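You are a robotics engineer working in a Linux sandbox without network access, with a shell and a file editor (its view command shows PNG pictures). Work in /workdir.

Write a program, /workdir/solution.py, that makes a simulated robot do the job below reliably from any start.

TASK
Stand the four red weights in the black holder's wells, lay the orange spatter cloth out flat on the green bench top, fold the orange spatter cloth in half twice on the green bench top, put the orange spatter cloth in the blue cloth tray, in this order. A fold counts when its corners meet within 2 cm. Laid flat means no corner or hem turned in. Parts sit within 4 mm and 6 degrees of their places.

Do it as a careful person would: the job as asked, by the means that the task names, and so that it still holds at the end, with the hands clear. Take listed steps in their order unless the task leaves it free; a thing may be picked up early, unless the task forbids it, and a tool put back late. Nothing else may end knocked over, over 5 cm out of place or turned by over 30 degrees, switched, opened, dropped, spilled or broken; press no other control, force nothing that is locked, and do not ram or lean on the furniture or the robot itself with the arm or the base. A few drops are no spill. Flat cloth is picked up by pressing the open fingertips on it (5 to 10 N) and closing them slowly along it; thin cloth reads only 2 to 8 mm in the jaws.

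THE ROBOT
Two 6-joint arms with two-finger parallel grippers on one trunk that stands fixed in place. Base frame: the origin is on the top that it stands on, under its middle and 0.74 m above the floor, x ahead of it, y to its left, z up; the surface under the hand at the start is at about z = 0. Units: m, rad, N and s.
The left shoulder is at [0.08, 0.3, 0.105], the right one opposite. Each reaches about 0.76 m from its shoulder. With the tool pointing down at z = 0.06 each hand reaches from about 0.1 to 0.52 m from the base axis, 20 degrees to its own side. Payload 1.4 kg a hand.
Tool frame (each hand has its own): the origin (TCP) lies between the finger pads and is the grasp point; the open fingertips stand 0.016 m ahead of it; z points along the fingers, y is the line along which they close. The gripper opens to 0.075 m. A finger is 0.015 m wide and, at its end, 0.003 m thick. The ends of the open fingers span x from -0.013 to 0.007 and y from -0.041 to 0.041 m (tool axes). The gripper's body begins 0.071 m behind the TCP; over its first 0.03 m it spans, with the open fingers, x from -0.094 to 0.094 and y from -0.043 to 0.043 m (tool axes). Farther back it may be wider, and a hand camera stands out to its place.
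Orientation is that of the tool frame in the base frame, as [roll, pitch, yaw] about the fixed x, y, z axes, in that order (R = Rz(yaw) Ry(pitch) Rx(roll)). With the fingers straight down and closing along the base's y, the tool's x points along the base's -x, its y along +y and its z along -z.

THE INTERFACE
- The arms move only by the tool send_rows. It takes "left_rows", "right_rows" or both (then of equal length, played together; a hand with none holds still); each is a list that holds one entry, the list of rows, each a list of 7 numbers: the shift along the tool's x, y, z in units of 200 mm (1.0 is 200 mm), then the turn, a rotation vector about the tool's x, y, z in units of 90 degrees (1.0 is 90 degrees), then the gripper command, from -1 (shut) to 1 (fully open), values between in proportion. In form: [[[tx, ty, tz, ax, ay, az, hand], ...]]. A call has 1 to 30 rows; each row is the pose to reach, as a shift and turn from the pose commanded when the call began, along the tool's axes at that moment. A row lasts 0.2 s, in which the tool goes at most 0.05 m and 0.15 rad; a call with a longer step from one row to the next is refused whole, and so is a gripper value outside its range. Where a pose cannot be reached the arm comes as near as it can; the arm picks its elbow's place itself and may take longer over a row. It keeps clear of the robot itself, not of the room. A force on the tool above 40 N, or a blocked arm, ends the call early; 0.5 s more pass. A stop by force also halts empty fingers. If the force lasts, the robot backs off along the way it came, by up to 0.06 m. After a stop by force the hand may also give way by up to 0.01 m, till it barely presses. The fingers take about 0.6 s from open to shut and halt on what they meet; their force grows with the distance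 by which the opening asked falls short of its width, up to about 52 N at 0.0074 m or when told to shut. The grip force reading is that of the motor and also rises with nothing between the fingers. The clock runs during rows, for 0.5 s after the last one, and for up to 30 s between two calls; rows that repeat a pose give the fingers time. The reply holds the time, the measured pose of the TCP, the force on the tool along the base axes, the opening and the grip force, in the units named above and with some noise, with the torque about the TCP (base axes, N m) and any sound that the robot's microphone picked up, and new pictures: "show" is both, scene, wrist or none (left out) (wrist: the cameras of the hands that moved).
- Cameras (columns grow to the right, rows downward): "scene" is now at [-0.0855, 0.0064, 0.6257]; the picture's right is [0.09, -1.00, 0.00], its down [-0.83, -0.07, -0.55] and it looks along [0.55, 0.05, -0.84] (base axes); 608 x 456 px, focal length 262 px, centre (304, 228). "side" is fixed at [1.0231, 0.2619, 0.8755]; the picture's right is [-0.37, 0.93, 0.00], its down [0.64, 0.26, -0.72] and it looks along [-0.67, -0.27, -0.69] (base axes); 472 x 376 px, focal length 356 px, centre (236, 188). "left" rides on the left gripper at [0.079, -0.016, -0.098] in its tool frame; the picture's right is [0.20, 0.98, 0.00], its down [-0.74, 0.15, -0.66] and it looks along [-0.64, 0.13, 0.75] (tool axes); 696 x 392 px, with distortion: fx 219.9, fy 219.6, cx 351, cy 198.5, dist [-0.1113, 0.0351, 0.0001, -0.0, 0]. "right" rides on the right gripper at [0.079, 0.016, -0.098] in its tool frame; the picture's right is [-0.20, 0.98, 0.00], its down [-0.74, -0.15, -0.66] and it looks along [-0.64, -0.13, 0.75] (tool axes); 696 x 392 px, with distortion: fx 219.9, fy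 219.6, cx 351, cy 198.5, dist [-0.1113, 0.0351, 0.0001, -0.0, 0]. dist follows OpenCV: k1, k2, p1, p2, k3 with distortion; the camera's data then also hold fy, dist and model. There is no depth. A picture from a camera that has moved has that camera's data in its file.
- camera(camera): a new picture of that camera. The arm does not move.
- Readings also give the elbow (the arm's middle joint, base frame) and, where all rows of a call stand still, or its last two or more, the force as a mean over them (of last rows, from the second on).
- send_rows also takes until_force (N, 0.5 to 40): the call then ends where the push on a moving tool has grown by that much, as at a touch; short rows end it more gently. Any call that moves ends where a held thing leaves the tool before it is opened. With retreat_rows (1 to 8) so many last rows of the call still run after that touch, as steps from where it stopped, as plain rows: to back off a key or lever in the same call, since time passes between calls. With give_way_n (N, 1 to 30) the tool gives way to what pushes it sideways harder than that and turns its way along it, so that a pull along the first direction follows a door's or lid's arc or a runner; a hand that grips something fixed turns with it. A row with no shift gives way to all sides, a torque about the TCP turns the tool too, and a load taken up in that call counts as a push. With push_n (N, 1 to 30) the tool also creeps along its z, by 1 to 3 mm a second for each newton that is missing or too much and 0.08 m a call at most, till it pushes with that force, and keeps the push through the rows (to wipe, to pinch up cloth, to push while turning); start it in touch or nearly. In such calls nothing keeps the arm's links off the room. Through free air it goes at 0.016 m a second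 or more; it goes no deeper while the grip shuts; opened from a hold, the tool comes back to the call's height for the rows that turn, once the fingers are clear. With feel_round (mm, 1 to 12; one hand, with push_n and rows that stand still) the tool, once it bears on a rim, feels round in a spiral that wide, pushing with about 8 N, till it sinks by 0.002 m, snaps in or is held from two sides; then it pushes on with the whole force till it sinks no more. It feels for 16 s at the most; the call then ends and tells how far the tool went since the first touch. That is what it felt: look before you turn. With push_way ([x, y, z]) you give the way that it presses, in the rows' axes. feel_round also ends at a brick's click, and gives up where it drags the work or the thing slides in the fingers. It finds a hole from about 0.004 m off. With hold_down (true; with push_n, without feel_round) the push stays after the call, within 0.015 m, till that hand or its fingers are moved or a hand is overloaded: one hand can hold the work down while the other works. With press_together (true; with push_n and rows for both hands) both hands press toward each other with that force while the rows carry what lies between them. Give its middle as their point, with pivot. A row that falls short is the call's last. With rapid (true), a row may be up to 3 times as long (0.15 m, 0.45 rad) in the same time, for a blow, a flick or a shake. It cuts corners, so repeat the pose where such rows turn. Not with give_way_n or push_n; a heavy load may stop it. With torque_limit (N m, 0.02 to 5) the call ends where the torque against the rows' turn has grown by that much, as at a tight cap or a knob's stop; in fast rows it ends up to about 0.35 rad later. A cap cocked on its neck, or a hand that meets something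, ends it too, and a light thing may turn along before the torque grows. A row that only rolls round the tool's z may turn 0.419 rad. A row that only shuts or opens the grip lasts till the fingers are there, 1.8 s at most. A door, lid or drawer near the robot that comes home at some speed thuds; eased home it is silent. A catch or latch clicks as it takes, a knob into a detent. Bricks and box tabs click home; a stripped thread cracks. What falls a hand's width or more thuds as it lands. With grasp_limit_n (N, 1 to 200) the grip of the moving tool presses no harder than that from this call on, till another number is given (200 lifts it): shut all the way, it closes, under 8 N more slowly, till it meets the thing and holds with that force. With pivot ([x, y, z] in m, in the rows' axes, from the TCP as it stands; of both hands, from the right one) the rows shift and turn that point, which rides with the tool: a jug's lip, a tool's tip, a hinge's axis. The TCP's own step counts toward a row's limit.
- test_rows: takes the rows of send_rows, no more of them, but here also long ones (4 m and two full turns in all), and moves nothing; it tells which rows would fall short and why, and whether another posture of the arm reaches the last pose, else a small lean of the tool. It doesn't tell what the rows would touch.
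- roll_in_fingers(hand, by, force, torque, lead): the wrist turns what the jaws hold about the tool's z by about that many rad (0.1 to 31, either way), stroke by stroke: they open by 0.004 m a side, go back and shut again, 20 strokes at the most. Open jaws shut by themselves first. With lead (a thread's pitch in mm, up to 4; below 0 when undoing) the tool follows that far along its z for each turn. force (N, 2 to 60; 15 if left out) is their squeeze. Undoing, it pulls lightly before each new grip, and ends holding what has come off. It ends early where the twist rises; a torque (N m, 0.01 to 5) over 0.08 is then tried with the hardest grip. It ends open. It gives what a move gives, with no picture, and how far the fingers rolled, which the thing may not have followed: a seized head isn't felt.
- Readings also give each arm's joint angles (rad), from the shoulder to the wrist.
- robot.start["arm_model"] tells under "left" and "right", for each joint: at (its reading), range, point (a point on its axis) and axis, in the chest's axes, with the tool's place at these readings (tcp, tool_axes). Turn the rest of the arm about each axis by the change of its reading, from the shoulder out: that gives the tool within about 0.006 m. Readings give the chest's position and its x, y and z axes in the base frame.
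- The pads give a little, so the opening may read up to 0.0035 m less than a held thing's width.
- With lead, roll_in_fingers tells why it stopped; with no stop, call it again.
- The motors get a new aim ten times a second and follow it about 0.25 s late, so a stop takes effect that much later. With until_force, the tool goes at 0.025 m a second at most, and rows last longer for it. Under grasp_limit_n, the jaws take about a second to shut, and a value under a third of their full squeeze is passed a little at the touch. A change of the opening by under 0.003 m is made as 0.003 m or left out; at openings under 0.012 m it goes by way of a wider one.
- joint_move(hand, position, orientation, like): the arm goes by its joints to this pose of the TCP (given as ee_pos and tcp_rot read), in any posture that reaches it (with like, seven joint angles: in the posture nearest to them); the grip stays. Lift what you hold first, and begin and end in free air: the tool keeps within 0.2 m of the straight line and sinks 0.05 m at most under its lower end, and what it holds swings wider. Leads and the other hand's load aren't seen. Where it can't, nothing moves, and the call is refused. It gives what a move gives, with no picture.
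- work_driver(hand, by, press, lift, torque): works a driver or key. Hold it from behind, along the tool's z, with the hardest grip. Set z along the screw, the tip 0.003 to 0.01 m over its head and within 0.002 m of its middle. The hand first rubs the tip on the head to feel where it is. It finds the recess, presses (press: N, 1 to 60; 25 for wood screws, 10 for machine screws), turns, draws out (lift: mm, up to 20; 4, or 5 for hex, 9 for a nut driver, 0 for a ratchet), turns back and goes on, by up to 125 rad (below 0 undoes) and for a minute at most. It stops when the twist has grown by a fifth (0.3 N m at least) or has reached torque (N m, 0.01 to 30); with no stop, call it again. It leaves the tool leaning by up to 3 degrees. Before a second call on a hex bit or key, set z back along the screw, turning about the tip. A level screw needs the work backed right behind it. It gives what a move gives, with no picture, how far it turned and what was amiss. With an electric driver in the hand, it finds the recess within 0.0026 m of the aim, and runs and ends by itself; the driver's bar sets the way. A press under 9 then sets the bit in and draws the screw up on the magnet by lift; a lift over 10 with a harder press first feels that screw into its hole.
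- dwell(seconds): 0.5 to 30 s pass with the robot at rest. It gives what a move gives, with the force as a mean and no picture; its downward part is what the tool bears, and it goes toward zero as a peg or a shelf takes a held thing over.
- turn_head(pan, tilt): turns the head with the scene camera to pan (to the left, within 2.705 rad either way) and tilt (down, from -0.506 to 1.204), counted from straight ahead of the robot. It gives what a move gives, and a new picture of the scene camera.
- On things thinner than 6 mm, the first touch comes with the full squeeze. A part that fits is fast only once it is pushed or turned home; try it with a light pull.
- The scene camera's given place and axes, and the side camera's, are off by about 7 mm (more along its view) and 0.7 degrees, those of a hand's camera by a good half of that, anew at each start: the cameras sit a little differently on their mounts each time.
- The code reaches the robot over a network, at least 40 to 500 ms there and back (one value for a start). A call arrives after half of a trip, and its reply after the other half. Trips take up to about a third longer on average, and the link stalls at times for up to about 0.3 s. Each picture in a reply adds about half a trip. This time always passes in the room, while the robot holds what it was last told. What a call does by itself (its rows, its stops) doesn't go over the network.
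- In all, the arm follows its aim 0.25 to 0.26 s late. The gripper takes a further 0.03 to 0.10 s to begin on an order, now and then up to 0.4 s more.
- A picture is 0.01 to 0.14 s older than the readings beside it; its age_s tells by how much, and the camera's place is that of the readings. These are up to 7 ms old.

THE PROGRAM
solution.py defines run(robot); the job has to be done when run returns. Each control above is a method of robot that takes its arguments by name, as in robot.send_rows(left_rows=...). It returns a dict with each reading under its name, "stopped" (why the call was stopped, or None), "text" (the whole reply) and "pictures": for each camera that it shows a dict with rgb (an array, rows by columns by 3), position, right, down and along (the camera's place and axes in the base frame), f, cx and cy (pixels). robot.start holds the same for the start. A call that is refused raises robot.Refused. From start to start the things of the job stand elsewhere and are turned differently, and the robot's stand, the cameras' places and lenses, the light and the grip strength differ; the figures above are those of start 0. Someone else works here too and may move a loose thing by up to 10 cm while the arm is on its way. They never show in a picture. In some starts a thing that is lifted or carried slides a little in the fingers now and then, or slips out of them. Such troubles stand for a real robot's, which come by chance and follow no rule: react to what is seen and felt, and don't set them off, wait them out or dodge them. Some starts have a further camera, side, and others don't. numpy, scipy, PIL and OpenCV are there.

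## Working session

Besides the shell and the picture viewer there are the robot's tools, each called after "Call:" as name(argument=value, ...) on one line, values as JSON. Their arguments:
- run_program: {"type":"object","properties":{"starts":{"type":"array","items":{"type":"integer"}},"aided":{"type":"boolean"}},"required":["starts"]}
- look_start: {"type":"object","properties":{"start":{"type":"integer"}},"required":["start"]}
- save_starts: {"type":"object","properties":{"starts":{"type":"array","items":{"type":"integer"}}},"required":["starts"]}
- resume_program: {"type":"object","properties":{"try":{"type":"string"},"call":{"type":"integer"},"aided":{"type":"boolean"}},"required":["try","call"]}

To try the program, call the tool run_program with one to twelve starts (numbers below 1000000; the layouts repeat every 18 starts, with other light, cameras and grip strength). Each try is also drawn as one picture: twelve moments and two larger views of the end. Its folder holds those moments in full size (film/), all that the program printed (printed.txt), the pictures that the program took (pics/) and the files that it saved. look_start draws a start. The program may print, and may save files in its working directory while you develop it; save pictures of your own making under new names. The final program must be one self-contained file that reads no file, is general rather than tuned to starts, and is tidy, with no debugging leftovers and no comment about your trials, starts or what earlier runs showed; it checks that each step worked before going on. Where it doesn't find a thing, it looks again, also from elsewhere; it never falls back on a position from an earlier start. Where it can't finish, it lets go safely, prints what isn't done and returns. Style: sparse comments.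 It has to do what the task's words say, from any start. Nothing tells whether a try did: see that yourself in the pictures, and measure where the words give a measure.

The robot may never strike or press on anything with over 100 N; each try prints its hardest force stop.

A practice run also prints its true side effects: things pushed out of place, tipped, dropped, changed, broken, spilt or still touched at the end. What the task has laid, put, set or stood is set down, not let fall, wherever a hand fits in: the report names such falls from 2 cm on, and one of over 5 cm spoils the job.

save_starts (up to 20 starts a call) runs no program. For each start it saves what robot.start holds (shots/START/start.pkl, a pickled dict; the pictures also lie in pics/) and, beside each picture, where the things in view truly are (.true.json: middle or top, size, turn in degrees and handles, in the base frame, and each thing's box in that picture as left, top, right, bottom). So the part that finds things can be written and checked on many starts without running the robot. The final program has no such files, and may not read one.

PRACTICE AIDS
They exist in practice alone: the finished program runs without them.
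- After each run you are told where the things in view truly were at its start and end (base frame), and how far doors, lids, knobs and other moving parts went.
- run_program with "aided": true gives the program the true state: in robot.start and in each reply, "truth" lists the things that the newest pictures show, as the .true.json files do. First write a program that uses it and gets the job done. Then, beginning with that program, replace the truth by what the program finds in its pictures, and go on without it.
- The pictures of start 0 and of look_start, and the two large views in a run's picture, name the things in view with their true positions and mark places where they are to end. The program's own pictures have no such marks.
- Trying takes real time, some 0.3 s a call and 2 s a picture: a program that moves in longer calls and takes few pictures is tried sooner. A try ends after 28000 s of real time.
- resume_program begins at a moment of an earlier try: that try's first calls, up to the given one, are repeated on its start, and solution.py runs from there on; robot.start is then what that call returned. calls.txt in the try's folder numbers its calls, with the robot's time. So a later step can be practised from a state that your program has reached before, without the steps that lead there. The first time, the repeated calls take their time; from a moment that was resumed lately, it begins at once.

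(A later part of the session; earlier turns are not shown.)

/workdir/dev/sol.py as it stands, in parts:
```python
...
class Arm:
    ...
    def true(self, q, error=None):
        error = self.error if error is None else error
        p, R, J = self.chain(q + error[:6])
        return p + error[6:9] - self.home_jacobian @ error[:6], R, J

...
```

```bash
cd /workdir; cat dev/trace.py dev/e_all.py dev/build.sh dev/ed.py dev/t_post.py dev/resume.py dev/sum.py; ls dev
```

```text
def trace(cls, *names):
    def fmt(x):
        if isinstance(x, View): return 'view'
        if isinstance(x, Arm): return x.name
        if isinstance(x, (list, tuple)): return '[' + ' '.join(fmt(y) for y in x[:6]) + ']'
        if isinstance(x, np.ndarray): return str(x) if x.size <= 12 else 'arr%s' % (x.shape,)
        if isinstance(x, float): return '%.4g' % x
        return '.' if isinstance(x, (Sheet, Patch, dict)) else str(x)[:60]
    for name in names:
        def make(f, name):
            def g(self, *a, **k):
                dbg('>', name, fmt(a), k or '')
                r = f(self, *a, **k)
                if r is not None: dbg('<', name, fmt(r))
                return r
            return g
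        setattr(cls, name, make(getattr(cls, name), name))
_f = fit_outlines
def fit_outlines(*a, **k):
    x, c = _f(*a, **k); dbg('  fit', x, c); return x, c
_rec = Rig.rise
def _recover(self, *a, **k):
    import sys; dbg('RECOVER', sys.exc_info()[1]); return _rec(self, *a, **k)
Rig.rise = _recover
trace(Weights, 'fetch', 'seat', 'check', 'set_aside', 'search', 'straighten', 'pull_out')
trace(Cloth, 'set_down', 'shift', 'slide', 'spread', 'hem_corners', 'take_tip', 'take', 'take_far_end', 'take_apex', 'lay_out', 'fold_once', 'strip_place', 'fold_again', 'lay_fold', 'stow', 'draw_back', 'line_up')
trace(Hands, 'stretch', 'let_go')
_sinit = Stopped.__init__
def _si(self, *a): _sinit(self, *a); dbg('!! Stopped', *a)
Stopped.__init__ = _si
def _found(self, r):
    tag('find f%d' % self.folds)
    _LOG[-1]['extra'] = dict(edge=self.bench.edge, folds=self.folds, holder=self.bench.holder, tray=self.bench.tray)
    c, o = tcloth()
    if c is not None:
        d = norm(c[:, None] - c)
        dbg('   TRUE', np.round(c, 3).tolist(), o, 'gaps', np.round(np.sort(d[np.triu_indices(4, 1)]) * 1000).astype(int))
after(Cloth, 'find', _found)
after(Sheet, '__init__', lambda s, r, v, p: dbg('   SHEET c', s.centre, 'yaw %.2f' % s.yaw, 'd', s.depths, 'w', s.widths, 'flaw %.4f' % s.flaw, 'area %.3f' % (p.area / CLOTH_SIDE ** 2)))
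after(Hands, 'stretch', lambda s, r, *a: snap(s.rig, 'stretch %.3f' % r))
after(Hands, 'hover', lambda s, r, *a: tag('hover'))
def _pinched(self, arms):
    dbg('   held', [(a.name, round(a.width, 4)) for a in arms])
before(Hands, 'confirm', _pinched)
def _grips(self, grips, *a, **k):
    c, o = tcloth()
    for arm, (p, R) in grips.items():
        dbg('   PINCH', arm.name, p, 'facing', self.facing.get(arm), 'head %.2f' % bearing(-R[:, 0]), 'z', R[:, 2], '' if c is None else np.round(norm(c[:, :2] - p), 3))
before(Hands, 'pinch', _grips)
_lk = Rig.look
def _look(self, arm=None):
    import sys
    r = _lk(self, arm); n = sys._getframe(1).f_code.co_name
    if n != 'survey':
        tag(n); c, o = tcloth()
        if c is not None: dbg('   true', n, np.round(c, 3).tolist())
    return r
Rig.look = _look
after(Bench, 'calibrate', lambda b, r: dbg('CAL holder', b.holder, 'tray', b.tray, 'edge', b.edge, [(a.name, np.round(np.degrees(a.error[:6]), 1).tolist()) for a in b.rig.arms]))
after(Weights, 'stand_all', lambda w, r: dbg('WEIGHTS', [np.round(t['centre'], 4).tolist() for t in truth('weight')], w.bench.wells.round(4).tolist()))
_n = [0]
def _limit(self, *a):
    _n[0] += 1
    if _n[0] > LIMIT or _T['t'] > TMAX: raise Unfinished('debug limit')
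before(Cloth, 'advance', _limit)
LIMIT = 24; TMAX = 620
after(Cloth, 'lay_out', lambda *a: 0)
_nh = Cloth.near_hem
def _near(patch, y):
    h = _nh(patch, y); dbg('   hem', np.round(h * 1000).astype(int), 'area %.2f' % (patch.area / CLOTH_SIDE ** 2)); return h
Cloth.near_hem = staticmethod(_near)
_dr = Sheet.drift
def _drift(self, view, boxes):
    try: alt = _dr(self, view, [])
    except Stopped: alt = None
    r = _dr(self, view, boxes); dbg('   DRIFT', r, 'cloth only', alt, 'hand', view.hand[0]); return r
Sheet.drift = _drift
after(Sheet, 'turned_in', lambda s, r, v, k: dbg('   TURNED', k, round(1000 * r)))
def _caller(names):
    import sys
    f = sys._getframe()
    while f:
        if f.f_code.co_name in names: return f.f_code.co_name
        f = f.f_back
def _touched(self, r, grips, *a):
    for arm, (p, R) in grips.items():
        q, Q = arm.pose; dbg('   PRESSED', arm.name, 'miss', np.round(1000 * (p - (q + self.toe(Q))[:2]), 1), 'aim shift', np.round(1000 * (r[arm][0] - p), 1))
    if _caller(('fold_once', 'fold_again')): snap(self.rig, 'pressed')
after(Hands, 'press_on', _touched)
def _pinch_done(self, r, *a, **k):
    if _caller(('fold_once', 'fold_again', 'stow')): snap(self.rig, 'pinched')
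after(Hands, 'pinch', _pinch_done)
before(Cloth, 'lay_fold', lambda s, *a: snap(s.rig, 'hanging'))
def _resumed_run(robot):
    rig, bench = resumed(robot); cloth = Cloth(rig, bench); cloth.folds = _STATE['extra'].get('folds', 0)
    for a in rig.arms: a.adrift = False
    global TMAX; TMAX += _T['t']
    cloth.put_away(); print('Done.')
run = guarded(_resumed_run if '_STATE' in globals() else run)
#!/bin/bash
cd /workdir; cat src/*.py > dev/sol.py
if [ -n "$1" ]; then cat src/*.py dev/debug.py "$@" > solution.py; else cat src/*.py > solution.py; fi
python3 -m py_compile solution.py && date
def edit(p, *pairs):
    p='/workdir/'+p; s=open(p).read()
    for a,b in pairs:
        assert s.count(a)==1,(p,a,s.count(a)); s=s.replace(a,b)
    open(p,'w').write(s)
def between(p, a, b, new):
    p='/workdir/'+p; s=open(p).read(); i=s.index(a); j=s.index(b,i) if b else len(s)
    open(p,'w').write(s[:i]+new+s[j:])
from off import *
RING = towards(np.arange(0, 6.28, .3)).T
DISC, KNOB = ((-.0065, .0205), (.0065, .0205), (.012, .009)), ((.022, .0105), (.04, .0105))
def posture_of(view, xy):
    """Middle of a weight's disc and its axis, by the silhouette that fits best."""
    blob = min(view.blobs('red', 120), key=lambda blob: norm(view.on_level(blob.mean(0), .015) - xy))
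    origin = np.round(blob.mean(0)).astype(int) - 80
    red, bare = (cv2.getRectSubPix(view.masks[c].astype(np.uint8), (161, 161), (origin + 80.).tolist()) > 0 for c in ('red', 'bench'))

    def draw(centre, axes, rings):
        points = np.vstack([centre + h * axes[2] + r * RING @ axes[:2] for h, r in rings])
        hull = cv2.convexHull(np.round(16 * (view.project(points) - origin)).astype(np.int32))
        return cv2.fillConvexPoly(np.zeros(red.shape, np.uint8), hull, 1, shift=4) > 0

    options = []
    for tilt, heading in [(0., 0.), *itertools.product((.35, .8, 1.4, 1.88, 2.35), np.arange(0, 6.28, .16))]:
        axes, centre = turn(tilt * at(across(towards(heading)), 0)).T, at(view.on_level(blob.mean(0), .02), .02)
        for _ in range(3):
            knob = draw(centre, axes, KNOB)
            disc = draw(centre, axes, DISC) & ~(knob & (axes[2] @ (view.place - centre) > 0))
            score = (disc & red).sum() / (disc | red).sum() - .3 * bare[knob].mean()
            z = np.clip(view.place[2] + (centre[2] - view.place[2]) * np.sqrt(disc.sum() / len(blob)), .005, .045)
            centre = at(view.on_level(view.project(centre) + blob.mean(0) - origin - np.argwhere(disc).mean(0)[::-1], z), z)
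        options.append((score, centre, axes[2]))
    return max(options, key=lambda option: option[0])
if __name__=='__main__':
  import time,re
  ims=[]
  for d in ('037_start119','037_start125','037_start110'):
    L=Log('../runs/'+d); ix={e['n']:i for i,e in enumerate(L.log)}; seen=[]
    for l in open('../runs/'+d+'/dbg.txt'):
        if '> fetch' in l:
            n=int(l.split()[0][1:])+1; xy=np.array(re.findall(r'-?\d\.\d*',l.split('fetch')[1])[:2],float)
            if any(norm(xy-s)<.003 for s in seen) or 'right' not in L.log[ix[n]]['reply'].get('pictures',{}): continue
            seen.append(xy); v=L.view(ix[n],'right'); t=time.time(); s,c,a=posture_of(v,xy)
            T=min(L.truth('weight',ix[n]),key=lambda t:norm(t['centre'][:2]-xy))
            print(d[-3:],n,'score %.2f tilt %.0f'%(s,np.degrees(np.arccos(a[2]))),'true',T['tilt'],'head %.0f'%np.degrees(bearing(a)),'centre err',np.round(1000*(c+.017*a-T['centre'])),'z %.3f'%c[2],'%.2fs'%(time.time()-t))
            im=draw(v,[np.array([c+h*a for h in np.linspace(0,.04,9)])]); u=np.array(im.shape[1::-1])-1-v.project(c).astype(int)
            ims.append(label(cv2.resize(cv2.getRectSubPix(im,(130,130),u.astype(float).tolist()),None,fx=1.5,fy=1.5),'%s %d'%(d[-3:],n)))
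  sheet(ims,9)
"""usage: resume.py TRY CALL files...   builds solution.py with the state after that call embedded"""
import sys, pickle, base64, zlib, subprocess, numpy as np
d, n = '/workdir/runs/' + sys.argv[1], int(sys.argv[2])
L = pickle.load(open(d + '/log.pkl', 'rb'))
e = [e for e in L['log'] if e['n'] == n][0]
def plain(x):
    if isinstance(x, dict): return {k: plain(v) for k, v in x.items() if k not in ('rgb', 'text')}
    if isinstance(x, (list, tuple)): return [plain(v) for v in x]
    if isinstance(x, np.ndarray): return x.tolist()
    if isinstance(x, np.generic): return x.item()
    return x
# the aim is updated after the call returns: take the state logged at the beginning of the next call if there is one
nxt = [x for x in L['log'] if x['n'] == n + 1]
arms = e.get('after') or (nxt[0]['arms'] if nxt and nxt[0]['name'] == 'camera' else e['arms'])
assert e['name'] == 'camera' or 'after' in e or (nxt and nxt[0]['name'] == 'camera'), 'resume at a camera call'
st = plain(dict(start=L['start'], arms=arms, scene_error=e['scene_error'], holder=L['holder'], tray=L['tray'], n=n, extra=e.get('extra', {})))
open('/workdir/dev/_state.py', 'w').write('\n_STATE = ' + repr(st) + '''
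_START = _STATE['start']
def resumed(robot):
    class R: start = _START
    rig = Rig(R); rig.robot = robot
    for a in rig.arms:
        for k, v in _STATE['arms'][a.name].items():
            setattr(a, k, tuple(np.array(x) for x in v) if k == 'aim' else np.array(v) if isinstance(v, list) else v)
    rig.scene_error = np.array(_STATE['scene_error']); _T['n'] = _STATE['n']
    b = Bench(rig); b.holder, b.tray = np.array(_STATE['holder']), np.array(_STATE['tray'])
    b.holder_arm, b.tray_arm = sorted(rig.arms, key=lambda arm: norm(arm.base - b.holder[:2]))
    b.view = rig.look(); b.edge = _STATE['extra'].get('edge') or b.far_edge(b.view)
    for a in rig.arms: a.obstacles = b.obstacles
    return rig, b
''')
subprocess.run(['/workdir/dev/build.sh', 'dev/_state.py'] + sys.argv[3:])
"""one line per cloth round"""
import sys,re,glob
for d in sorted(sum((glob.glob('/workdir/runs/'+a) for a in sys.argv[1:]),[]),key=lambda d:int(d.split('start')[-1])):
    out=[];cur=None
    for l in open(d+'/dbg.txt'):
        m=re.match(r'\[(\d+) (\d+)\]\s+(.*)',l)
        if not m: continue
        n,t,s=m.groups()
        if s.startswith('SHEET'):
            f=[float(x) for x in re.findall(r'-?\d*\.\d*',s)]
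            cur=['%s/%ss'%(n,t),'d%d/%d w%d/%d f%d a%d'%(*[1000*x for x in f[3:8]],100*f[8])+tr]; out.append(cur)
        elif s.startswith('TRUE'):
            g=re.findall(r'\d+',s.split('gaps')[1]); tr=' (%s %s)'%(g[0],g[1]) if int(g[1])<100 else ''
            if int(g[3])<60: tr=' (%s..%s)'%(g[0],g[-1])
            if int(g[-1])<100: tr=' (max %s)'%g[-1]
        elif cur is None: continue
        elif s.startswith('> '):
            k=s.split()[1]
            if k in('take_tip','take_far_end','take_apex','lay_out','fold_once','fold_again','stow','draw_back','slide','line_up'): cur.append({'take_tip':'tip','take_far_end':'end','take_apex':'apex','lay_out':'LAY','fold_once':'F1','fold_again':'F2','draw_back':'back'}.get(k,k))
        elif s.startswith('< hem_corners'): cur.append('hem')
        elif s.startswith('< stretch'): cur.append('%.2f'%float(s.split()[2]))
        elif s.startswith('hem'):
            h=[int(x) for x in re.findall(r'\d+',s.split(']')[0])]; cur.append('[%d-%d]'%(min(h),max(h)))
        elif s.startswith('!! Stopped'): cur.append('!'+s[11:75].replace('stopped in row','row').replace('the force on the tool passed its limit at 40 N','FORCE').split('(the r')[0]+'!')
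    print('==',d[-11:])
    for o in out: print(' '.join(o))
_state.py
build.sh
cal.pkl
chain.py
cl.py
cs.sh
debug.py
e_all.py
e_c1.py
e_c10.py
e_c11.py
e_c12.py
e_c2.py
e_c3.py
e_c4.py
e_c5.py
e_c6.py
e_c7.py
e_c8.py
e_c9.py
e_cal.py
e_lim.py
e_map.py
e_map2.py
e_map3.py
e_p1.py
e_w.py
ed.py
kin.py
l.py
lay.py
lib0.py
mont.py
mt.py
off.py
resume.py
show.sh
sol.py
src_035
src_w_ok
sum.py
t1.py
t10.py
t2.py
t3.py
t4.py
t5.py
t6.py
t7.py
t8.py
t9.py
t_ap2.py
t_apex.py
t_bow.py
t_bow2.py
t_chk.py
t_chk2.py
t_col.py
t_corner.py
t_ctx.py
t_disc.py
t_dr.py
t_dr2.py
t_f1.py
t_f2.py
t_fake.py
t_grip.py
t_hand.py
t_heap2.py
t_heaps.py
t_hover.py
t_kite.py
t_knot.py
t_m.py
t_m2.py
t_nc.py
t_off.py
t_plan.py
t_post.py
t_prof.py
t_sc.py
t_seat.py
t_seen.py
t_seq.py
t_sheet.py
t_stop.py
t_stow.py
t_tips.py
t_top.py
trace.py
truths.py
vis0.py
```

```bash
cd /workdir/dev; python3 sum.py '037*'; cat debug.py off.py
```

```text
== 37_start110
56/150s d261/272 w156/121 f28 a20 tip end 0.56 apex 0.39 LAY [278-304]
102/264s d324/275 w398/411 f16 a73 back [278-308] slide
106/283s d414/413 w406/404 f15 a99 slide
110/298s d411/415 w411/398 f16 a99 hem 0.40 LAY [262-268]
127/340s d320/331 w404/415 f16 a80 back [264-270] slide
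131/358s d414/412 w410/408 f15 a100 slide
135/373s d415/412 w411/405 f15 a100 hem 0.41 LAY [264-266]
155/425s d325/327 w401/415 f16 a80 back [264-268] slide
159/443s d413/411 w409/408 f16 a100 back [168-174] slide
163/458s d411/414 w413/406 f16 a100 hem 0.41 LAY [270-276]
180/501s d321/320 w405/416 f17 a78 back [270-276] slide
184/519s d413/411 w410/411 f16 a101 back [170-174] slide
188/534s d413/413 w412/409 f16 a101 tip end 0.56 apex 0.37 LAY [266-278]
235/652s d329/312 w400/412 f17 a78
== 37_start111
52/131s d153/133 w280/307 f54 a20 tip end 0.56 apex 0.36 LAY [226-276] [212-266]
102/263s d355/262 w384/414 f30 a71 back [214-268] slide
106/281s d422/405 w358/407 f18 a95 tip end 0.52 apex 0.38 LAY [236-244]
154/400s d306/294 w400/414 f7 a72 back [238-246] slide
158/418s d414/408 w413/409 f7 a99 F1 !right hand out of reach, approached as far as the arm can!
180/469s d211/209 w416/417 f7 a51 (2 3) tip end 0.55 apex 0.36 LAY [224-236]
226/587s d320/298 w399/413 f9 a76 back [224-238] slide
230/605s d416/408 w410/405 f7 a99 slide
234/621s d416/410 w412/402 f5 a99
== 37_start113
56/150s d328/254 w129/175 f79 a19 tip end 0.46 end !out of reach! !out of reach! !out of reach! !no second corner could be taken!
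98/264s d245/288 w199/150 f64 a22 tip end 0.57 apex 0.39 LAY [250-258]
145/389s d345/336 w390/416 f7 a82 back [250-256] slide
149/409s d412/413 w406/410 f7 a100 F1
167/456s d199/225 w412/415 f5 a51 (15 30) tip end 0.45 end !out of reach! !out of reach! !out of reach! !no second corner could be taken!
208/574s d287/259 w66/141 f19 a20 (16 33) tip end 0.54 apex 0.39 LAY [266-272]
255/698s d318/326 w383/413 f8 a77
== 37_start114
58/166s d143/134 w239/288 f27 a19 tip end !out of reach! !out of reach! !out of reach! !no second corner could be taken!
79/223s d346/396 w101/160 f49 a23 tip end !out of reach! !out of reach! !out of reach! !no second corner could be taken!
101/283s d239/314 w166/127 f23 a24 (7 92) tip end !out of reach! !out of reach! !out of reach! !no second corner could be taken!
122/341s d287/299 w158/176 f73 a22 (27 53) tip end !out of reach! !out of reach! !out of reach! !no second corner could be taken!
143/398s d290/244 w200/196 f75 a22 (44 61) tip end 0.50 apex !the cloth is not in the fingers! !the cloth is not in the fingers! !row 10 (left hand): the held thing left the tool; the!
209/571s d322/266 w176/238 f72 a22 tip end !the cloth is not in the fingers! 0.53 apex 0.35 LAY [338-1000] !the cloth has not opened!
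278/767s d240/236 w217/219 f70 a24 (40 62)
== 37_start118
52/132s d194/118 w258/248 f37 a18 tip end 0.57 apex !the cloth is not in the fingers! !the cloth is not in the fingers! !the cloth is not in the fingers! !no second corner could be taken!
118/306s d252/251 w155/167 f79 a18 tip end 0.52 apex 0.36 LAY [272-308] [252-280]
172/444s d353/313 w346/348 f27 a66 back [252-282] slide
176/460s d415/401 w409/373 f48 a87 back [156-186] slide
180/475s d415/402 w410/373 f47 a87 hem 0.38 LAY [280-288]
196/513s d317/305 w377/412 f25 a70 back [280-284] slide
200/530s d412/405 w407/389 f31 a93 back [170-180] slide
204/545s d412/407 w409/384 f27 a92 hem !the cloth is not in the fingers!
214/572s d402/403 w408/396 f26 a92 back [176-184] slide
218/587s d412/404 w406/394 f28 a93 hem 0.40 LAY [286-298]
237/629s d307/291 w404/411 f6 a73
== 37_start119
== 37_start120
54/146s d153/133 w262/278 f46 a19 tip end 0.57 apex !right hand out of reach, approached as far as the arm can! !right hand out of reach, approached as far as the arm can! !the cloth is not in the fingers! !no second corner could be taken!
119/339s d251/287 w105/164 f45 a18 tip end 0.55 apex 0.34 LAY [256-282]
170/472s d341/300 w392/395 f15 a78 back [260-282] slide
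174/490s d418/404 w402/398 f24 a99 hem 0.41 LAY [248-262]
192/537s d351/322 w405/412 f11 a83 back [248-264] slide
196/555s d413/408 w406/404 f10 a101 slide
200/570s d411/411 w410/403 f10 a101 hem 0.39 LAY [264-268]
218/626s d322/320 w403/416 f10 a80
== 37_start121
63/158s d292/260 w140/174 f80 a19 tip end 0.54 apex 0.36 LAY [282-354] [262-336]
117/288s d339/317 w351/358 f69 a64 back [262-326] slide
121/306s d414/387 w379/382 f59 a84 back [150-220] slide
125/321s d412/395 w384/382 f67 a83 hem 0.40 LAY [266-278]
144/365s d328/312 w406/373 f13 a73 back [268-280] slide
148/383s d414/394 w405/412 f46 a94 back [170-190] slide
152/398s d415/398 w405/411 f45 a94 hem 0.40 LAY [268-282]
170/439s d324/312 w377/377 f11 a70 back [272-280] slide
174/457s d412/401 w411/402 f40 a94 back [168-176] slide
178/471s d412/401 w410/403 f40 a94 hem !the cloth is not in the fingers!
189/498s d406/395 w415/406 f40 a94 tip end !row 9 (left hand): the force on the tool passed its l! 0.57 apex 0.37 LAY [250-288]
247/637s d350/281 w386/395 f50 a73
== 37_start122
61/162s d124/131 w241/283 f49 a18 tip end 0.59 apex 0.42 LAY [280-294] !left hand out of reach, approached as far as the arm can!
115/301s d309/294 w395/414 f43 a72 back [288-294] slide
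119/321s d413/413 w406/407 f45 a97 hem 0.40 LAY [266-274]
136/368s d317/330 w404/416 f6 a79 back [266-276] slide
140/387s d412/409 w410/408 f5 a99 slide
144/404s d414/406 w410/404 f8 a99 F1
163/455s d209/224 w424/417 f15 a51 (10 31) tip end 0.58 apex 0.37 LAY [280-288]
210/581s d303/304 w397/412 f10 a74 back [284-288] slide
214/601s d409/406 w406/410 f6 a99 hem 0.40 LAY [274-276]
233/657s d319/315 w403/416 f8 a78
== 37_start123
55/136s d177/188 w339/250 f59 a24 tip end 0.50 apex 0.39 LAY [348-380] [334-364] [326-360] !the cloth has not opened!
112/290s d208/213 w247/266 f81 a22 tip end 0.46 end 0.54 apex 0.32 LAY [276-352] [252-312]
182/461s d355/292 w332/324 f14 a65 back [252-308] slide
186/479s d416/421 w355/383 f53 a88 tip end 0.56 apex !the cloth is not in the fingers! 0.34 LAY [280-342] [262-326]
246/631s d344/311 w340/377 f74 a64
== 37_start124
53/148s d148/126 w274/300 f37 a19 tip end 0.52 apex 0.37 LAY [312-1000] [274-566] [244-538] !the cloth has not opened!
114/322s d163/212 w252/210 f76 a19 tip end 0.54 apex 0.40 LAY !row 8 (right hand): the held thing left the tool; the!
166/459s d299/297 w246/250 f106 a26 tip end 0.58 apex 0.33 LAY [270-298]
217/589s d319/282 w349/410 f16 a70 back [278-300] slide
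221/607s d411/410 w387/397 f14 a96 hem 0.39 LAY [280-288]
240/657s d314/291 w405/412 f5 a74
== 37_start125


# ================================================================ development only
import pickle as _pk, time as _tm, traceback as _tb
_LOG = []; _OUT = open('dbg.txt', 'w'); _T = {'t': 0., 'truth': None, 'n': 0}
np.set_printoptions(suppress=True, linewidth=200, precision=4)
def dbg(*a):
    print('[%d %.0f]' % (_T['n'], _T['t']), *a, file=_OUT, flush=True)
def truth(word):
    return [t for t in (_T['truth'] or []) if word in t['name']]
def tcloth():
    t = truth('spatter')
    return (np.array(t[0]['own_corners']), t[0]['lies_open']) if t else (None, None)
_call = Rig.call
def _logged(self, name, **kw):
    r = _call(self, name, **kw)
    _T['n'] += 1; _T['t'] = r.get('t', _T['t'])
    if r.get('truth'): _T['truth'] = r['truth']
    st = {a.name: dict(q=a.q, goal_q=a.goal_q, error=a.error, lens_place=a.lens_place, lens_turn=a.lens_turn, way=a.way, aim=a.aim, jaw=a.jaw, press=a.press) for a in self.arms}
    _LOG.append(dict(n=_T['n'], name=name, kw={k: v for k, v in kw.items() if not k.endswith('_rows')}, reply=r, arms=st, scene_error=self.scene_error, wall=_tm.time()))
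    if r.get('stopped'): dbg('STOPPED', r['stopped'])
    for k in r:
        if 'out of reach' in k: dbg('REACH', k[:5], r[k])
    txt = r.get('text', '')
    for line in txt.split('\n'):
        if name not in ('camera', 'test_rows') and not line.startswith(('t:', 'left', 'right', 'chest', 'head', 'stopped')): dbg('TEXT', line)
    return r
Rig.call = _logged
def save_log(robot):
    _pk.dump(dict(start=robot.start, log=_LOG), open('log.pkl', 'wb'))
def guarded(f):
    def g(robot):
        _T['truth'] = robot.start.get('truth'); t0 = _tm.time()
        try:
            f(robot)
        except Exception:
            dbg(_tb.format_exc()); print(_tb.format_exc()[-400:])
        finally:
            dbg('real', round(_tm.time() - t0)); save_log(robot)
    return g
_BENCH = []
_binit = Bench.__init__
def _bi(self, rig): _binit(self, rig); _BENCH.append(self)
Bench.__init__ = _bi
_save = save_log
def save_log(robot):
    b = _BENCH[-1] if _BENCH else None
    extra = dict(holder=b.holder, tray=b.tray) if b else {}
    _pk.dump(dict(start=globals().get('_START', robot.start), log=_LOG, **extra), open('log.pkl', 'wb'))

_play = Rig.play
def _played(self, tracks, *a):
    try: _play(self, tracks, *a)
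    finally:
        _LOG[-1]['after'] = {a.name: dict(q=a.q, goal_q=a.goal_q, error=a.error, lens_place=a.lens_place, lens_turn=a.lens_turn, way=a.way, aim=a.aim, jaw=a.jaw, press=a.press) for a in self.arms}
    for a in tracks:
        if norm(a.pose[0] - a.goal[0]) > .014: dbg('SHORT', a.name, 'goal', a.goal[0], 'is', a.pose[0])
Rig.play = _played
def tag(t):
    _LOG[-1]['tag'] = '%d %s' % (_T['n'], t)
def snap(rig, t, cams=('scene',)):
    if not globals().get('SNAP', True): return
    views = rig.views
    for cam in cams:
        if cam == 'side' and 'side' not in globals().get('_START', rig.robot.start)['pictures']: continue
        rig.call('camera', camera=cam); tag(t)
    rig.views = views
    c, o = tcloth()
    if c is not None: dbg('   true', t, np.round(c, 3).tolist(), o)
def after(cls, name, f):
    g = getattr(cls, name)
    def h(self, *a, **k):
        r = g(self, *a, **k); f(self, r, *a, **k); return r
    setattr(cls, name, h)
def before(cls, name, f):
    g = getattr(cls, name)
    def h(self, *a, **k):
        f(self, *a, **k); return g(self, *a, **k)
    setattr(cls, name, h)
from sol import *
import sol,pickle,glob,os,sys
np.set_printoptions(suppress=True,linewidth=200,precision=4)
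class Log:
    def __init__(s,d):
        L=pickle.load(open(d+'/log.pkl','rb')); s.start=L['start']; s.log=L['log']
        class R: start=L['start']
        s.holder,s.tray=L.get('holder'),L.get('tray')
        s.rig=Rig(R)
    def pics(s,name):
        return [i for i,e in enumerate(s.log) if name in e['reply'].get('pictures',{})]
    def view(s,i,name,raw=False):
        e=s.log[i]
        if name in('scene','side'):
            v=View(e['reply']['pictures'][name]); return v if raw or name=='side' else v.corrected(e['scene_error'])
        a=getattr(s.rig,name); a.q=e['arms'][name]['q']
        if not raw:
            for k in('error','lens_place','lens_turn'): setattr(a,k,e['arms'][name][k])
        return View(e['reply']['pictures'][name],a)
    def truth(s,word,i=None):
        T=s.start['truth'] if i is None else s.log[i]['reply'].get('truth',[])
        return [t for t in T if word in t['name']]
def draw(v,outs,sc=1,flip=None):
    im=cv2.resize(v.rgb,None,fx=sc,fy=sc,interpolation=cv2.INTER_CUBIC) if sc!=1 else v.rgb.copy()
    for o in outs:
        for u in v.project(o if isinstance(o,np.ndarray) else o[1]):
            if np.abs(u).max()<5000: cv2.circle(im,tuple(np.round((u+.5)*sc-.5).astype(int)),1,(255,255,0),-1)
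    return im[::-1,::-1].copy() if (hasattr(v,'q') if flip is None else flip) else im
def sheet(ims,cols,name='a',sc=1):
    if sc!=1: ims=[cv2.resize(i,None,fx=sc,fy=sc,interpolation=cv2.INTER_AREA) for i in ims]
    H=max(i.shape[0] for i in ims);W=max(i.shape[1] for i in ims)
    M=np.zeros(((len(ims)+cols-1)//cols*H,cols*W,3),np.uint8)
    for k,i in enumerate(ims): M[k//cols*H:k//cols*H+i.shape[0],k%cols*W:k%cols*W+i.shape[1]]=i
    cv2.imwrite(f'/workdir/view/{name}.png',M[:,:,::-1])
def label(im,t):
    im=np.ascontiguousarray(im); cv2.putText(im,str(t),(4,16),0,.55,(255,255,0),1,cv2.LINE_AA); return im
def tagged(dirs,crop=None,cams=None,tags=None,sc=1,name='a',cols=None):
    rows=[]
    for d in dirs:
        L=Log(d); row=[]
        for i,e in enumerate(L.log):
            if 'tag' not in e or (tags and not any(e['tag'].startswith(t) for t in tags)): continue
            for cam in e['reply'].get('pictures',{}):
                if cams and cam not in cams: continue
                v=L.view(i,cam); im=v.rgb.copy()
                T=[t for t in e['reply'].get('truth',[]) if 'spatter' in t['name']]
                im=np.clip(im*(120/max(np.median(im[...,1]),60)),0,255).astype(np.uint8)
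                P=v.project(np.array(T[0]['own_corners'])) if T else []
                if cam in('left','right'): im=im[::-1,::-1].copy(); P=np.array(im.shape[1::-1])-1-P if len(P) else P; box=(180,90,520,392)
                elif cam=='scene': box=(134,60,474,362)
                else:
                    u=v.project(np.array([.36,0,.15])).astype(int); x=np.clip(u[0]-135,0,im.shape[1]-270); y=np.clip(u[1]-120,0,im.shape[0]-240); box=(x,y,x+270,y+240)
                k=340*sc/(box[2]-box[0]); im=cv2.resize(im[box[1]:box[3],box[0]:box[2]],None,fx=k,fy=k,interpolation=cv2.INTER_CUBIC if k>=1 else cv2.INTER_AREA)
                for j,p in enumerate(P):
                    if np.abs(p).max()<3000:
                        q=((p-box[:2]+.5)*k).astype(int); cv2.circle(im,tuple(q),1,(255,255,255),-1); cv2.putText(im,str(j),tuple(q+[3,-3]),0,.4,(255,255,255),1)
                row.append(label(im,d.split('start')[-1]+' '+e['tag']))
        rows.append(row)
    n=cols or max(map(len,rows))
    sheet([im for r in rows for im in r+[np.zeros((2,2,3),np.uint8)]*(-len(r)%n)],n,name)
```

```bash
cd /workdir/runs; for s in 110 120 121 122 124; do echo == $s; grep -E "TRUE|SHEET|TURNED" 037_start$s/dbg.txt | sed -E 's/\[\[.*\]\]//' | awk '{print}' | grep -B1 -A4 -E "area (0.9|1.0)" | grep -E "TRUE|area (0.9|1.0)|TURNED" | cut -c1-150 | sed -E 's/c \[[^]]*\]//' | head -24; done; python3 - <<'E'
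import json
print(json.dumps([t for t in json.load(open('/workdir/shots/0/pics/000_scene.true.json')) if 'spatter' in t['name']] if isinstance(json.load(open('/workdir/shots/0/pics/000_scene.true.json')),list) else json.load(open('/workdir/shots/0/pics/000_scene.true.json')))[:1500])
E
```

```text
== 110
[106 283]    TRUE  0.97 gaps [383 392 399 411 540 580]
[106 283]    SHEET  yaw -0.09 d [0.4144 0.4132] w [0.4063 0.4044] flaw 0.0155 area 0.996
[110 298]    TRUE  0.97 gaps [378 392 405 409 540 578]
[110 298]    SHEET  yaw -0.05 d [0.4115 0.4157] w [0.4118 0.3985] flaw 0.0166 area 0.994
[127 340]    TRUE  0.82 gaps [334 334 392 398 487 546]
[131 358]    TRUE  0.97 gaps [387 393 405 412 544 585]
[131 358]    SHEET  yaw 0.06 d [0.4143 0.4126] w [0.4107 0.4083] flaw 0.0158 area 1.005
[135 373]    TRUE  0.97 gaps [384 393 406 413 543 585]
[135 373]    SHEET  yaw 0.04 d [0.4153 0.4127] w [0.4116 0.4053] flaw 0.0153 area 1.003
[137 382]    TURNED 2 6
[137 382]    TURNED 3 21
[137 382]    TURNED 0 1
[137 382]    TURNED 1 7
[159 443]    TRUE  0.98 gaps [387 394 408 411 545 585]
[159 443]    SHEET  yaw 0.04 d [0.4137 0.4115] w [0.4097 0.4086] flaw 0.0166 area 1.007
[163 458]    TRUE  0.98 gaps [385 394 410 411 547 584]
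[163 458]    SHEET  yaw 0.06 d [0.4118 0.4144] w [0.4134 0.4069] flaw 0.0164 area 1.007
[180 501]    TRUE  0.79 gaps [321 338 393 406 501 533]
[184 519]    TRUE  0.98 gaps [390 392 407 409 548 581]
[184 519]    SHEET  yaw 0.02 d [0.4137 0.4119] w [0.4109 0.4117] flaw 0.0161 area 1.015
[188 534]    TRUE  0.98 gaps [387 394 408 409 548 581]
[188 534]    SHEET  yaw 0.03 d [0.413  0.4138] w [0.4126 0.4092] flaw 0.0165 area 1.012
[235 652]    TRUE  0.79 gaps [313 321 378 389 461 530]
== 120
[174 490]    TRUE  0.94 gaps [378 391 396 407 522 586]
[174 490]    SHEET  yaw -0.06 d [0.4186 0.4046] w [0.4023 0.398 ] flaw 0.0246 area 0.994
[192 537]    TRUE  0.84 gaps [337 360 398 405 529 531]
[196 555]    TRUE  0.97 gaps [396 408 408 412 559 589]
[196 555]    SHEET  yaw -0.03 d [0.4136 0.4082] w [0.4068 0.4041] flaw 0.0102 area 1.013
[200 570]    TRUE  0.99 gaps [398 408 410 412 563 587]
[200 570]    SHEET  yaw 0.00 d [0.411  0.4113] w [0.4108 0.4032] flaw 0.0109 area 1.015
[202 579]    TURNED 2 2
[202 579]    TURNED 3 9
[202 579]    TURNED 0 3
[202 579]    TURNED 1 1
== 121
[148 383]    TRUE  0.92 gaps [344 362 403 416 484 585]
[148 383]    SHEET  yaw -0.05 d [0.4142 0.394 ] w [0.4053 0.4127] flaw 0.0464 area 0.941
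[152 398]    TRUE  0.92 gaps [342 366 404 416 485 586]
[152 398]    SHEET  yaw -0.05 d [0.4155 0.3989] w [0.4059 0.4117] flaw 0.0459 area 0.945
[170 439]    TRUE  0.72 gaps [291 324 348 381 427 519]
[174 457]    TRUE  0.92 gaps [342 364 408 413 490 581]
[174 457]    SHEET  yaw 0.01 d [0.4126 0.4017] w [0.4111 0.4022] flaw 0.0404 area 0.947
[178 471]    TRUE  0.92 gaps [343 364 407 413 489 582]
[178 471]    SHEET  yaw 0.01 d [0.4125 0.401 ] w [0.4109 0.4033] flaw 0.0405 area 0.949
[189 498]    TRUE  0.91 gaps [346 360 409 410 487 583]
[189 498]    SHEET  yaw 0.00 d [0.4068 0.3959] w [0.4156 0.4066] flaw 0.0402 area 0.944
[247 637]    TRUE  0.75 gaps [283 347 364 365 429 521]
== 122
[119 321]    TRUE  0.96 gaps [344 357 407 417 475 591]
[119 321]    SHEET  yaw -0.02 d [0.4133 0.413 ] w [0.406  0.4073] flaw 0.0454 area 0.977
[136 368]    TRUE  0.81 gaps [336 341 404 416 522 541]
[140 387]    TRUE  0.98 gaps [409 411 415 415 578 589]
[140 387]    SHEET  yaw 0.04 d [0.4126 0.4099] w [0.4104 0.4084] flaw 0.0054 area 0.999
[144 404]    TRUE  0.98 gaps [405 410 412 415 573 588]
[144 404]    SHEET  yaw 0.01 d [0.4148 0.4068] w [0.4105 0.404 ] flaw 0.0086 area 0.992
[146 413]    TURNED 2 2
[146 413]    TURNED 3 1
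[146 413]    TURNED 0 5
[146 413]    TURNED 1 1
[214 601]    TRUE  0.98 gaps [408 409 412 413 575 586]
[214 601]    SHEET  yaw -0.00 d [0.4095 0.4069] w [0.4069 0.4106] flaw 0.0067 area 0.995
[216 610]    TURNED 2 0
[216 610]    TURNED 3 3
[216 610]    TURNED 0 10
[216 610]    TURNED 1 1
== 124
[221 607]    TRUE  0.94 gaps [389 399 402 409 553 578]
[221 607]    SHEET  yaw -0.08 d [0.411  0.4108] w [0.3875 0.3976] flaw 0.0146 area 0.967
[240 657]    TRUE  0.76 gaps [332 347 404 413 520 542]
{"time_s": 0.0, "things": [{"name": "red cloth weight", "centre": [0.548, -0.45, 0.023], "size": [0.04, 0.04, 0.046], "yaw": 55.0, "tilt": 0, "foot_top_z": [0.0, 0.046]}, {"name": "red cloth weight", "centre": [0.45, -0.443, 0.023], "size": [0.04, 0.04, 0.046], "yaw": -7.0, "tilt": 0, "foot_top_z": [0.0, 0.046], "box": [460, 196, 478, 213]}, {"name": "red cloth weight", "centre": [0.445, -0.352, 0.023], "size": [0.04, 0.04, 0.046], "yaw": 62.0, "tilt": 0, "foot_top_z": [0.0, 0.046], "box": [429, 195, 446, 212]}, {"name": "red cloth weight", "centre": [0.568, -0.256, 0.023], "size": [0.04, 0.04, 0.046], "yaw": -40.0, "tilt": 0, "foot_top_z": [0.0, 0.046], "box": [394, 163, 407, 179]}, {"name": "orange spatter cloth", "centre": [0.322, -0.056, 0.022], "corners": [[0.209, 0.06, 0.001], [0.328, -0.189, 0.001], [0.399, -0.179, 0.007], [0.275, 0.112, 0.007]], "top_z": 0.075, "own_corners": [[0.328, -0.189, 0.001], [0.403, -0.066, 0.002], [0.209, 0.06, 0.001], [0.334, -0.161, 0.05]], "lies_open": 0.19, "box": [276, 204, 384, 264]}, {"name": "green bench top", "top": [0.235, 0.0, 0.0], "size": [1.38, 0.72], "yaw": 90.0}, {"name": "cloth tray", "top": [0.287, 0.364, 0.004], "size": [0.272, 0.272], "yaw": 91.0}, {"name": "blue cloth tray", "centre": [0.287, 0.364, 0.015], "size": [0.28, 0.28, 0.03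], "yaw": 91.0, "tilt": 0, "foot_top_z": [0.0, 0.03], "box": [112, 184, 246, 279]}]}
```

```bash
cd /workdir/dev; cat lay.py | head -30; cat t_kite.py; cat t_top.py
```

```text
import json,glob,numpy as np
LAY=[]
for s in range(18):
    T={}
    for f in glob.glob(f'/workdir/shots/{s}/pics/*.true.json'):
        for t in json.load(open(f))['things']: T[t['name']]=t
    tr=T['cloth tray']; b=[t for n,t in T.items() if 'bench' in n][0]
    LAY.append(dict(tray=np.r_[tr['top'][:2],np.radians(tr['yaw'])],holder=np.r_[np.add(b['top'][:2],[.075,-.36]),0],far=b['top'][0]+.36))
if __name__=='__main__':
    import cv2
    ims=[]
    for s,l in enumerate(LAY):
        im=np.full((260,420,3),255,np.uint8); P=lambda p:(int(240-p[1]*330),int(225-p[0]*330))
        def box(c,h,col):
            R=np.array([[np.cos(c[2]),-np.sin(c[2])],[np.sin(c[2]),np.cos(c[2])]]); K=c[:2]+np.array([[1,1],[1,-1],[-1,-1],[-1,1]])*h@R.T
            cv2.polylines(im,[np.array([P(k) for k in K])],True,col,1); return K
        K=box(l['tray'],.14,(255,0,0)); H=box(l['holder'],.072,(0,0,0)); lo,hi=H[:,1].max(),K[:,1].min()
        box(np.array([l['far']-.225,(lo+hi)/2,0]),.205,(0,128,255)); cv2.line(im,P([l['far'],.7]),P([l['far'],-.5]),(0,150,0))
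        for y in(-.3,0,.3): cv2.circle(im,P([.06*(y!=0),y]),16,(99,99,99))
        cv2.putText(im,'%d lane %.2f..%.2f w%.2f mid %.2f'%(s,lo,hi,hi-lo,(lo+hi)/2),(4,14),0,.5,(0,0,0)); ims.append(im)
    cv2.imwrite('/workdir/view/a.png',np.vstack([np.hstack((ims+[im*0]*2)[k:k+4]) for k in range(0,20,4)]))
from off import *
import re
def states(pat,what):
    for d in sorted(glob.glob('/workdir/runs/'+pat)):
        ns=[];cur=None
        for l in open(d+'/dbg.txt'):
            if '> take_far_end' in l: cur='end'
            elif '> take_apex' in l: cur='apex'
            elif 'true take_second' in l and cur:
                if cur==what: ns.append(int(l.split()[0][1:]))
                cur=None
        if not ns: continue
        L=Log(d); ix={e['n']:i for i,e in enumerate(L.log)}
        for n in ns: yield d,L,ix[n]
def topv(v,T,c,half,cell,t):
    ch=Chart(v,.004,cell,c-half,c+half); im=cv2.remap(v.rgb,ch.pixels,None,cv2.INTER_CUBIC)
    im=np.clip(im*(205/np.percentile(im[...,0],93)),0,255).astype(np.uint8)
    im=np.ascontiguousarray(im.transpose(1,0,2)[::-1,::-1])
    for j,q in enumerate(ch.cells(v.on_level(v.project(np.array(T['own_corners'])),.004))):
        q=np.array(im.shape[1::-1])-1-np.round(np.clip(q[::-1],-999,999)).astype(int); cv2.circle(im,tuple(q),1,(255,255,255),-1); cv2.putText(im,str(j),tuple(q+[3,-3]),0,.35,(255,255,255),1)
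    return label(im,t)
if __name__=='__main__':
    ims=[]
    for d,L,i in states(sys.argv[1],sys.argv[2]):
        T=L.truth('spatter',i)[0]; C=np.array(T['own_corners'])
        cam=[c for c in L.log[i+1]['reply'].get('pictures',{}) if c!='scene'] or [c for c in L.log[i+2]['reply'].get('pictures',{}) if c!='scene']
        j=i+1 if L.log[i+1]['reply'].get('pictures') else i+2
        if not cam: continue
        v=L.view(j,cam[0]); c=v.hand[0][:2]+([0,.08*(1 if cam[0]=='right' else -1)] if sys.argv[2]=='end' else np.array([-.03,0]))
        half=np.array([.12,.16]) if sys.argv[2]=='end' else np.array([.1,.12])
        v2=L.view(i,'scene')
        ims.append(topv(v if len(sys.argv)>3 else v2,T,c,half,half[1]/128,'%s/%d'%(d.split('start')[1],L.log[i]['n'])))
    print(len(ims)); sheet(ims[:35],7)
"""top views of the scene pictures: t_top.py RUN start:call ..."""
from off import *
def top(d,n,half=.25,cell=.0016):
    L=Log('/workdir/runs/'+d); i=[i for i,e in enumerate(L.log) if e['n']==n][0]
    v=L.view(i,'scene'); p=Patch(v); c=np.array([.36,np.percentile(p.points[:,1],[2,98]).mean()])
    ch=Chart(v,.002,cell,c-half,c+half); im=cv2.remap(v.rgb,ch.pixels,None,cv2.INTER_CUBIC)
    im=np.clip(im*(130/np.median(im[...,1])),0,255).astype(np.uint8)
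    T=[t for t in L.log[i]['reply'].get('truth',[]) if 'spatter' in t['name']]
    if T:
        for q in ch.cells(np.array(T[0]['own_corners'])[:,:2]): cv2.circle(im,tuple(np.round(q).astype(int)),2,(255,255,255),-1)
    im=np.ascontiguousarray(im.transpose(1,0,2)[::-1,::-1])
    return label(im,'%s/%d %s'%(d[9:],n,'o%.2f'%T[0]['lies_open'] if T else ''))
if __name__=='__main__':
    sheet([top('%s_start%s'%(sys.argv[1],a.split(':')[0]),int(a.split(':')[1])) for a in sys.argv[2:]],5)
```

```bash
cd /workdir/runs; for s in 113 114; do echo == $s; grep -E "> take_far_end|> take |true take_second|CAL|true stretch" 037_start$s/dbg.txt | cut -c1-190 | head -14; done
```

```text
== 113
[11 31] CAL holder [ 0.3095 -0.4111  0.0039] tray [ 0.339   0.3566 -0.349 ] edge 0.592 [('left', [-1.5, -1.7, -0.0, 2.4, -2.0, 0.5]), ('right', [-0.4, -1.5, 0.5, 4.3, 1.4, -2.5])]
[56 150] > take [.] 
[63 170] > take_far_end [left] 
[66 182]    true take_second [[0.425, -0.022, 0.001], [0.413, 0.011, 0.006], [0.456, 0.274, 0.104], [0.417, 0.121, 0.016]]
[66 182] > take [.] 
[80 212]    true stretch 0.455 [[0.368, -0.331, 0.328], [0.36, -0.281, 0.338], [0.295, 0.092, 0.301], [0.428, -0.009, 0.115]] 0.18
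[83 223] > take_far_end [right] 
[86 233]    true take_second [[0.495, -0.527, 0.165], [0.51, -0.479, 0.17], [0.392, -0.235, 0.011], [0.557, -0.252, 0.001]]
[86 233] > take [.] 
[88 235]    true take_second [[0.494, -0.527, 0.165], [0.51, -0.479, 0.17], [0.392, -0.235, 0.011], [0.557, -0.252, 0.001]]
[88 235] > take [.] 
[90 238]    true take_second [[0.495, -0.527, 0.165], [0.51, -0.479, 0.17], [0.392, -0.235, 0.011], [0.557, -0.252, 0.001]]
[90 238] > take [.] 
[98 264] > take [.] 
== 114
[9 24] CAL holder [ 0.3094 -0.1105 -0.0012] tray [0.2738 0.556  0.2551] edge 0.59 [('left', [-1.2, -1.4, 1.4, 1.0, -0.6, -2.0]), ('right', [-1.0, -1.3, -0.3, 1.9, 0.7, -1.3])]
[58 166] > take [.] 
[64 182] > take_far_end [left] 
[67 192]    true take_second [[0.608, 0.165, 0.009], [0.467, 0.357, 0.001], [0.448, 0.614, 0.155], [0.449, 0.351, 0.003]]
[67 192] > take [.] 
[69 195]    true take_second [[0.608, 0.165, 0.009], [0.467, 0.357, 0.001], [0.448, 0.614, 0.155], [0.449, 0.351, 0.003]]
[69 195] > take [.] 
[71 198]    true take_second [[0.608, 0.165, 0.009], [0.467, 0.357, 0.001], [0.448, 0.614, 0.155], [0.449, 0.351, 0.003]]
[71 198] > take [.] 
[79 223] > take [.] 
[86 244] > take_far_end [left] 
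[89 253]    true take_second [[0.467, 0.18, 0.01], [0.408, 0.433, 0.007], [0.456, 0.627, 0.157], [0.412, 0.365, 0.007]]
[89 253] > take [.] 
[91 256]    true take_second [[0.467, 0.18, 0.01], [0.408, 0.433, 0.007], [0.456, 0.627, 0.157], [0.412, 0.365, 0.007]]
```

```bash
cd /workdir/dev; python3 lay.py
```

```text
(no output)
```

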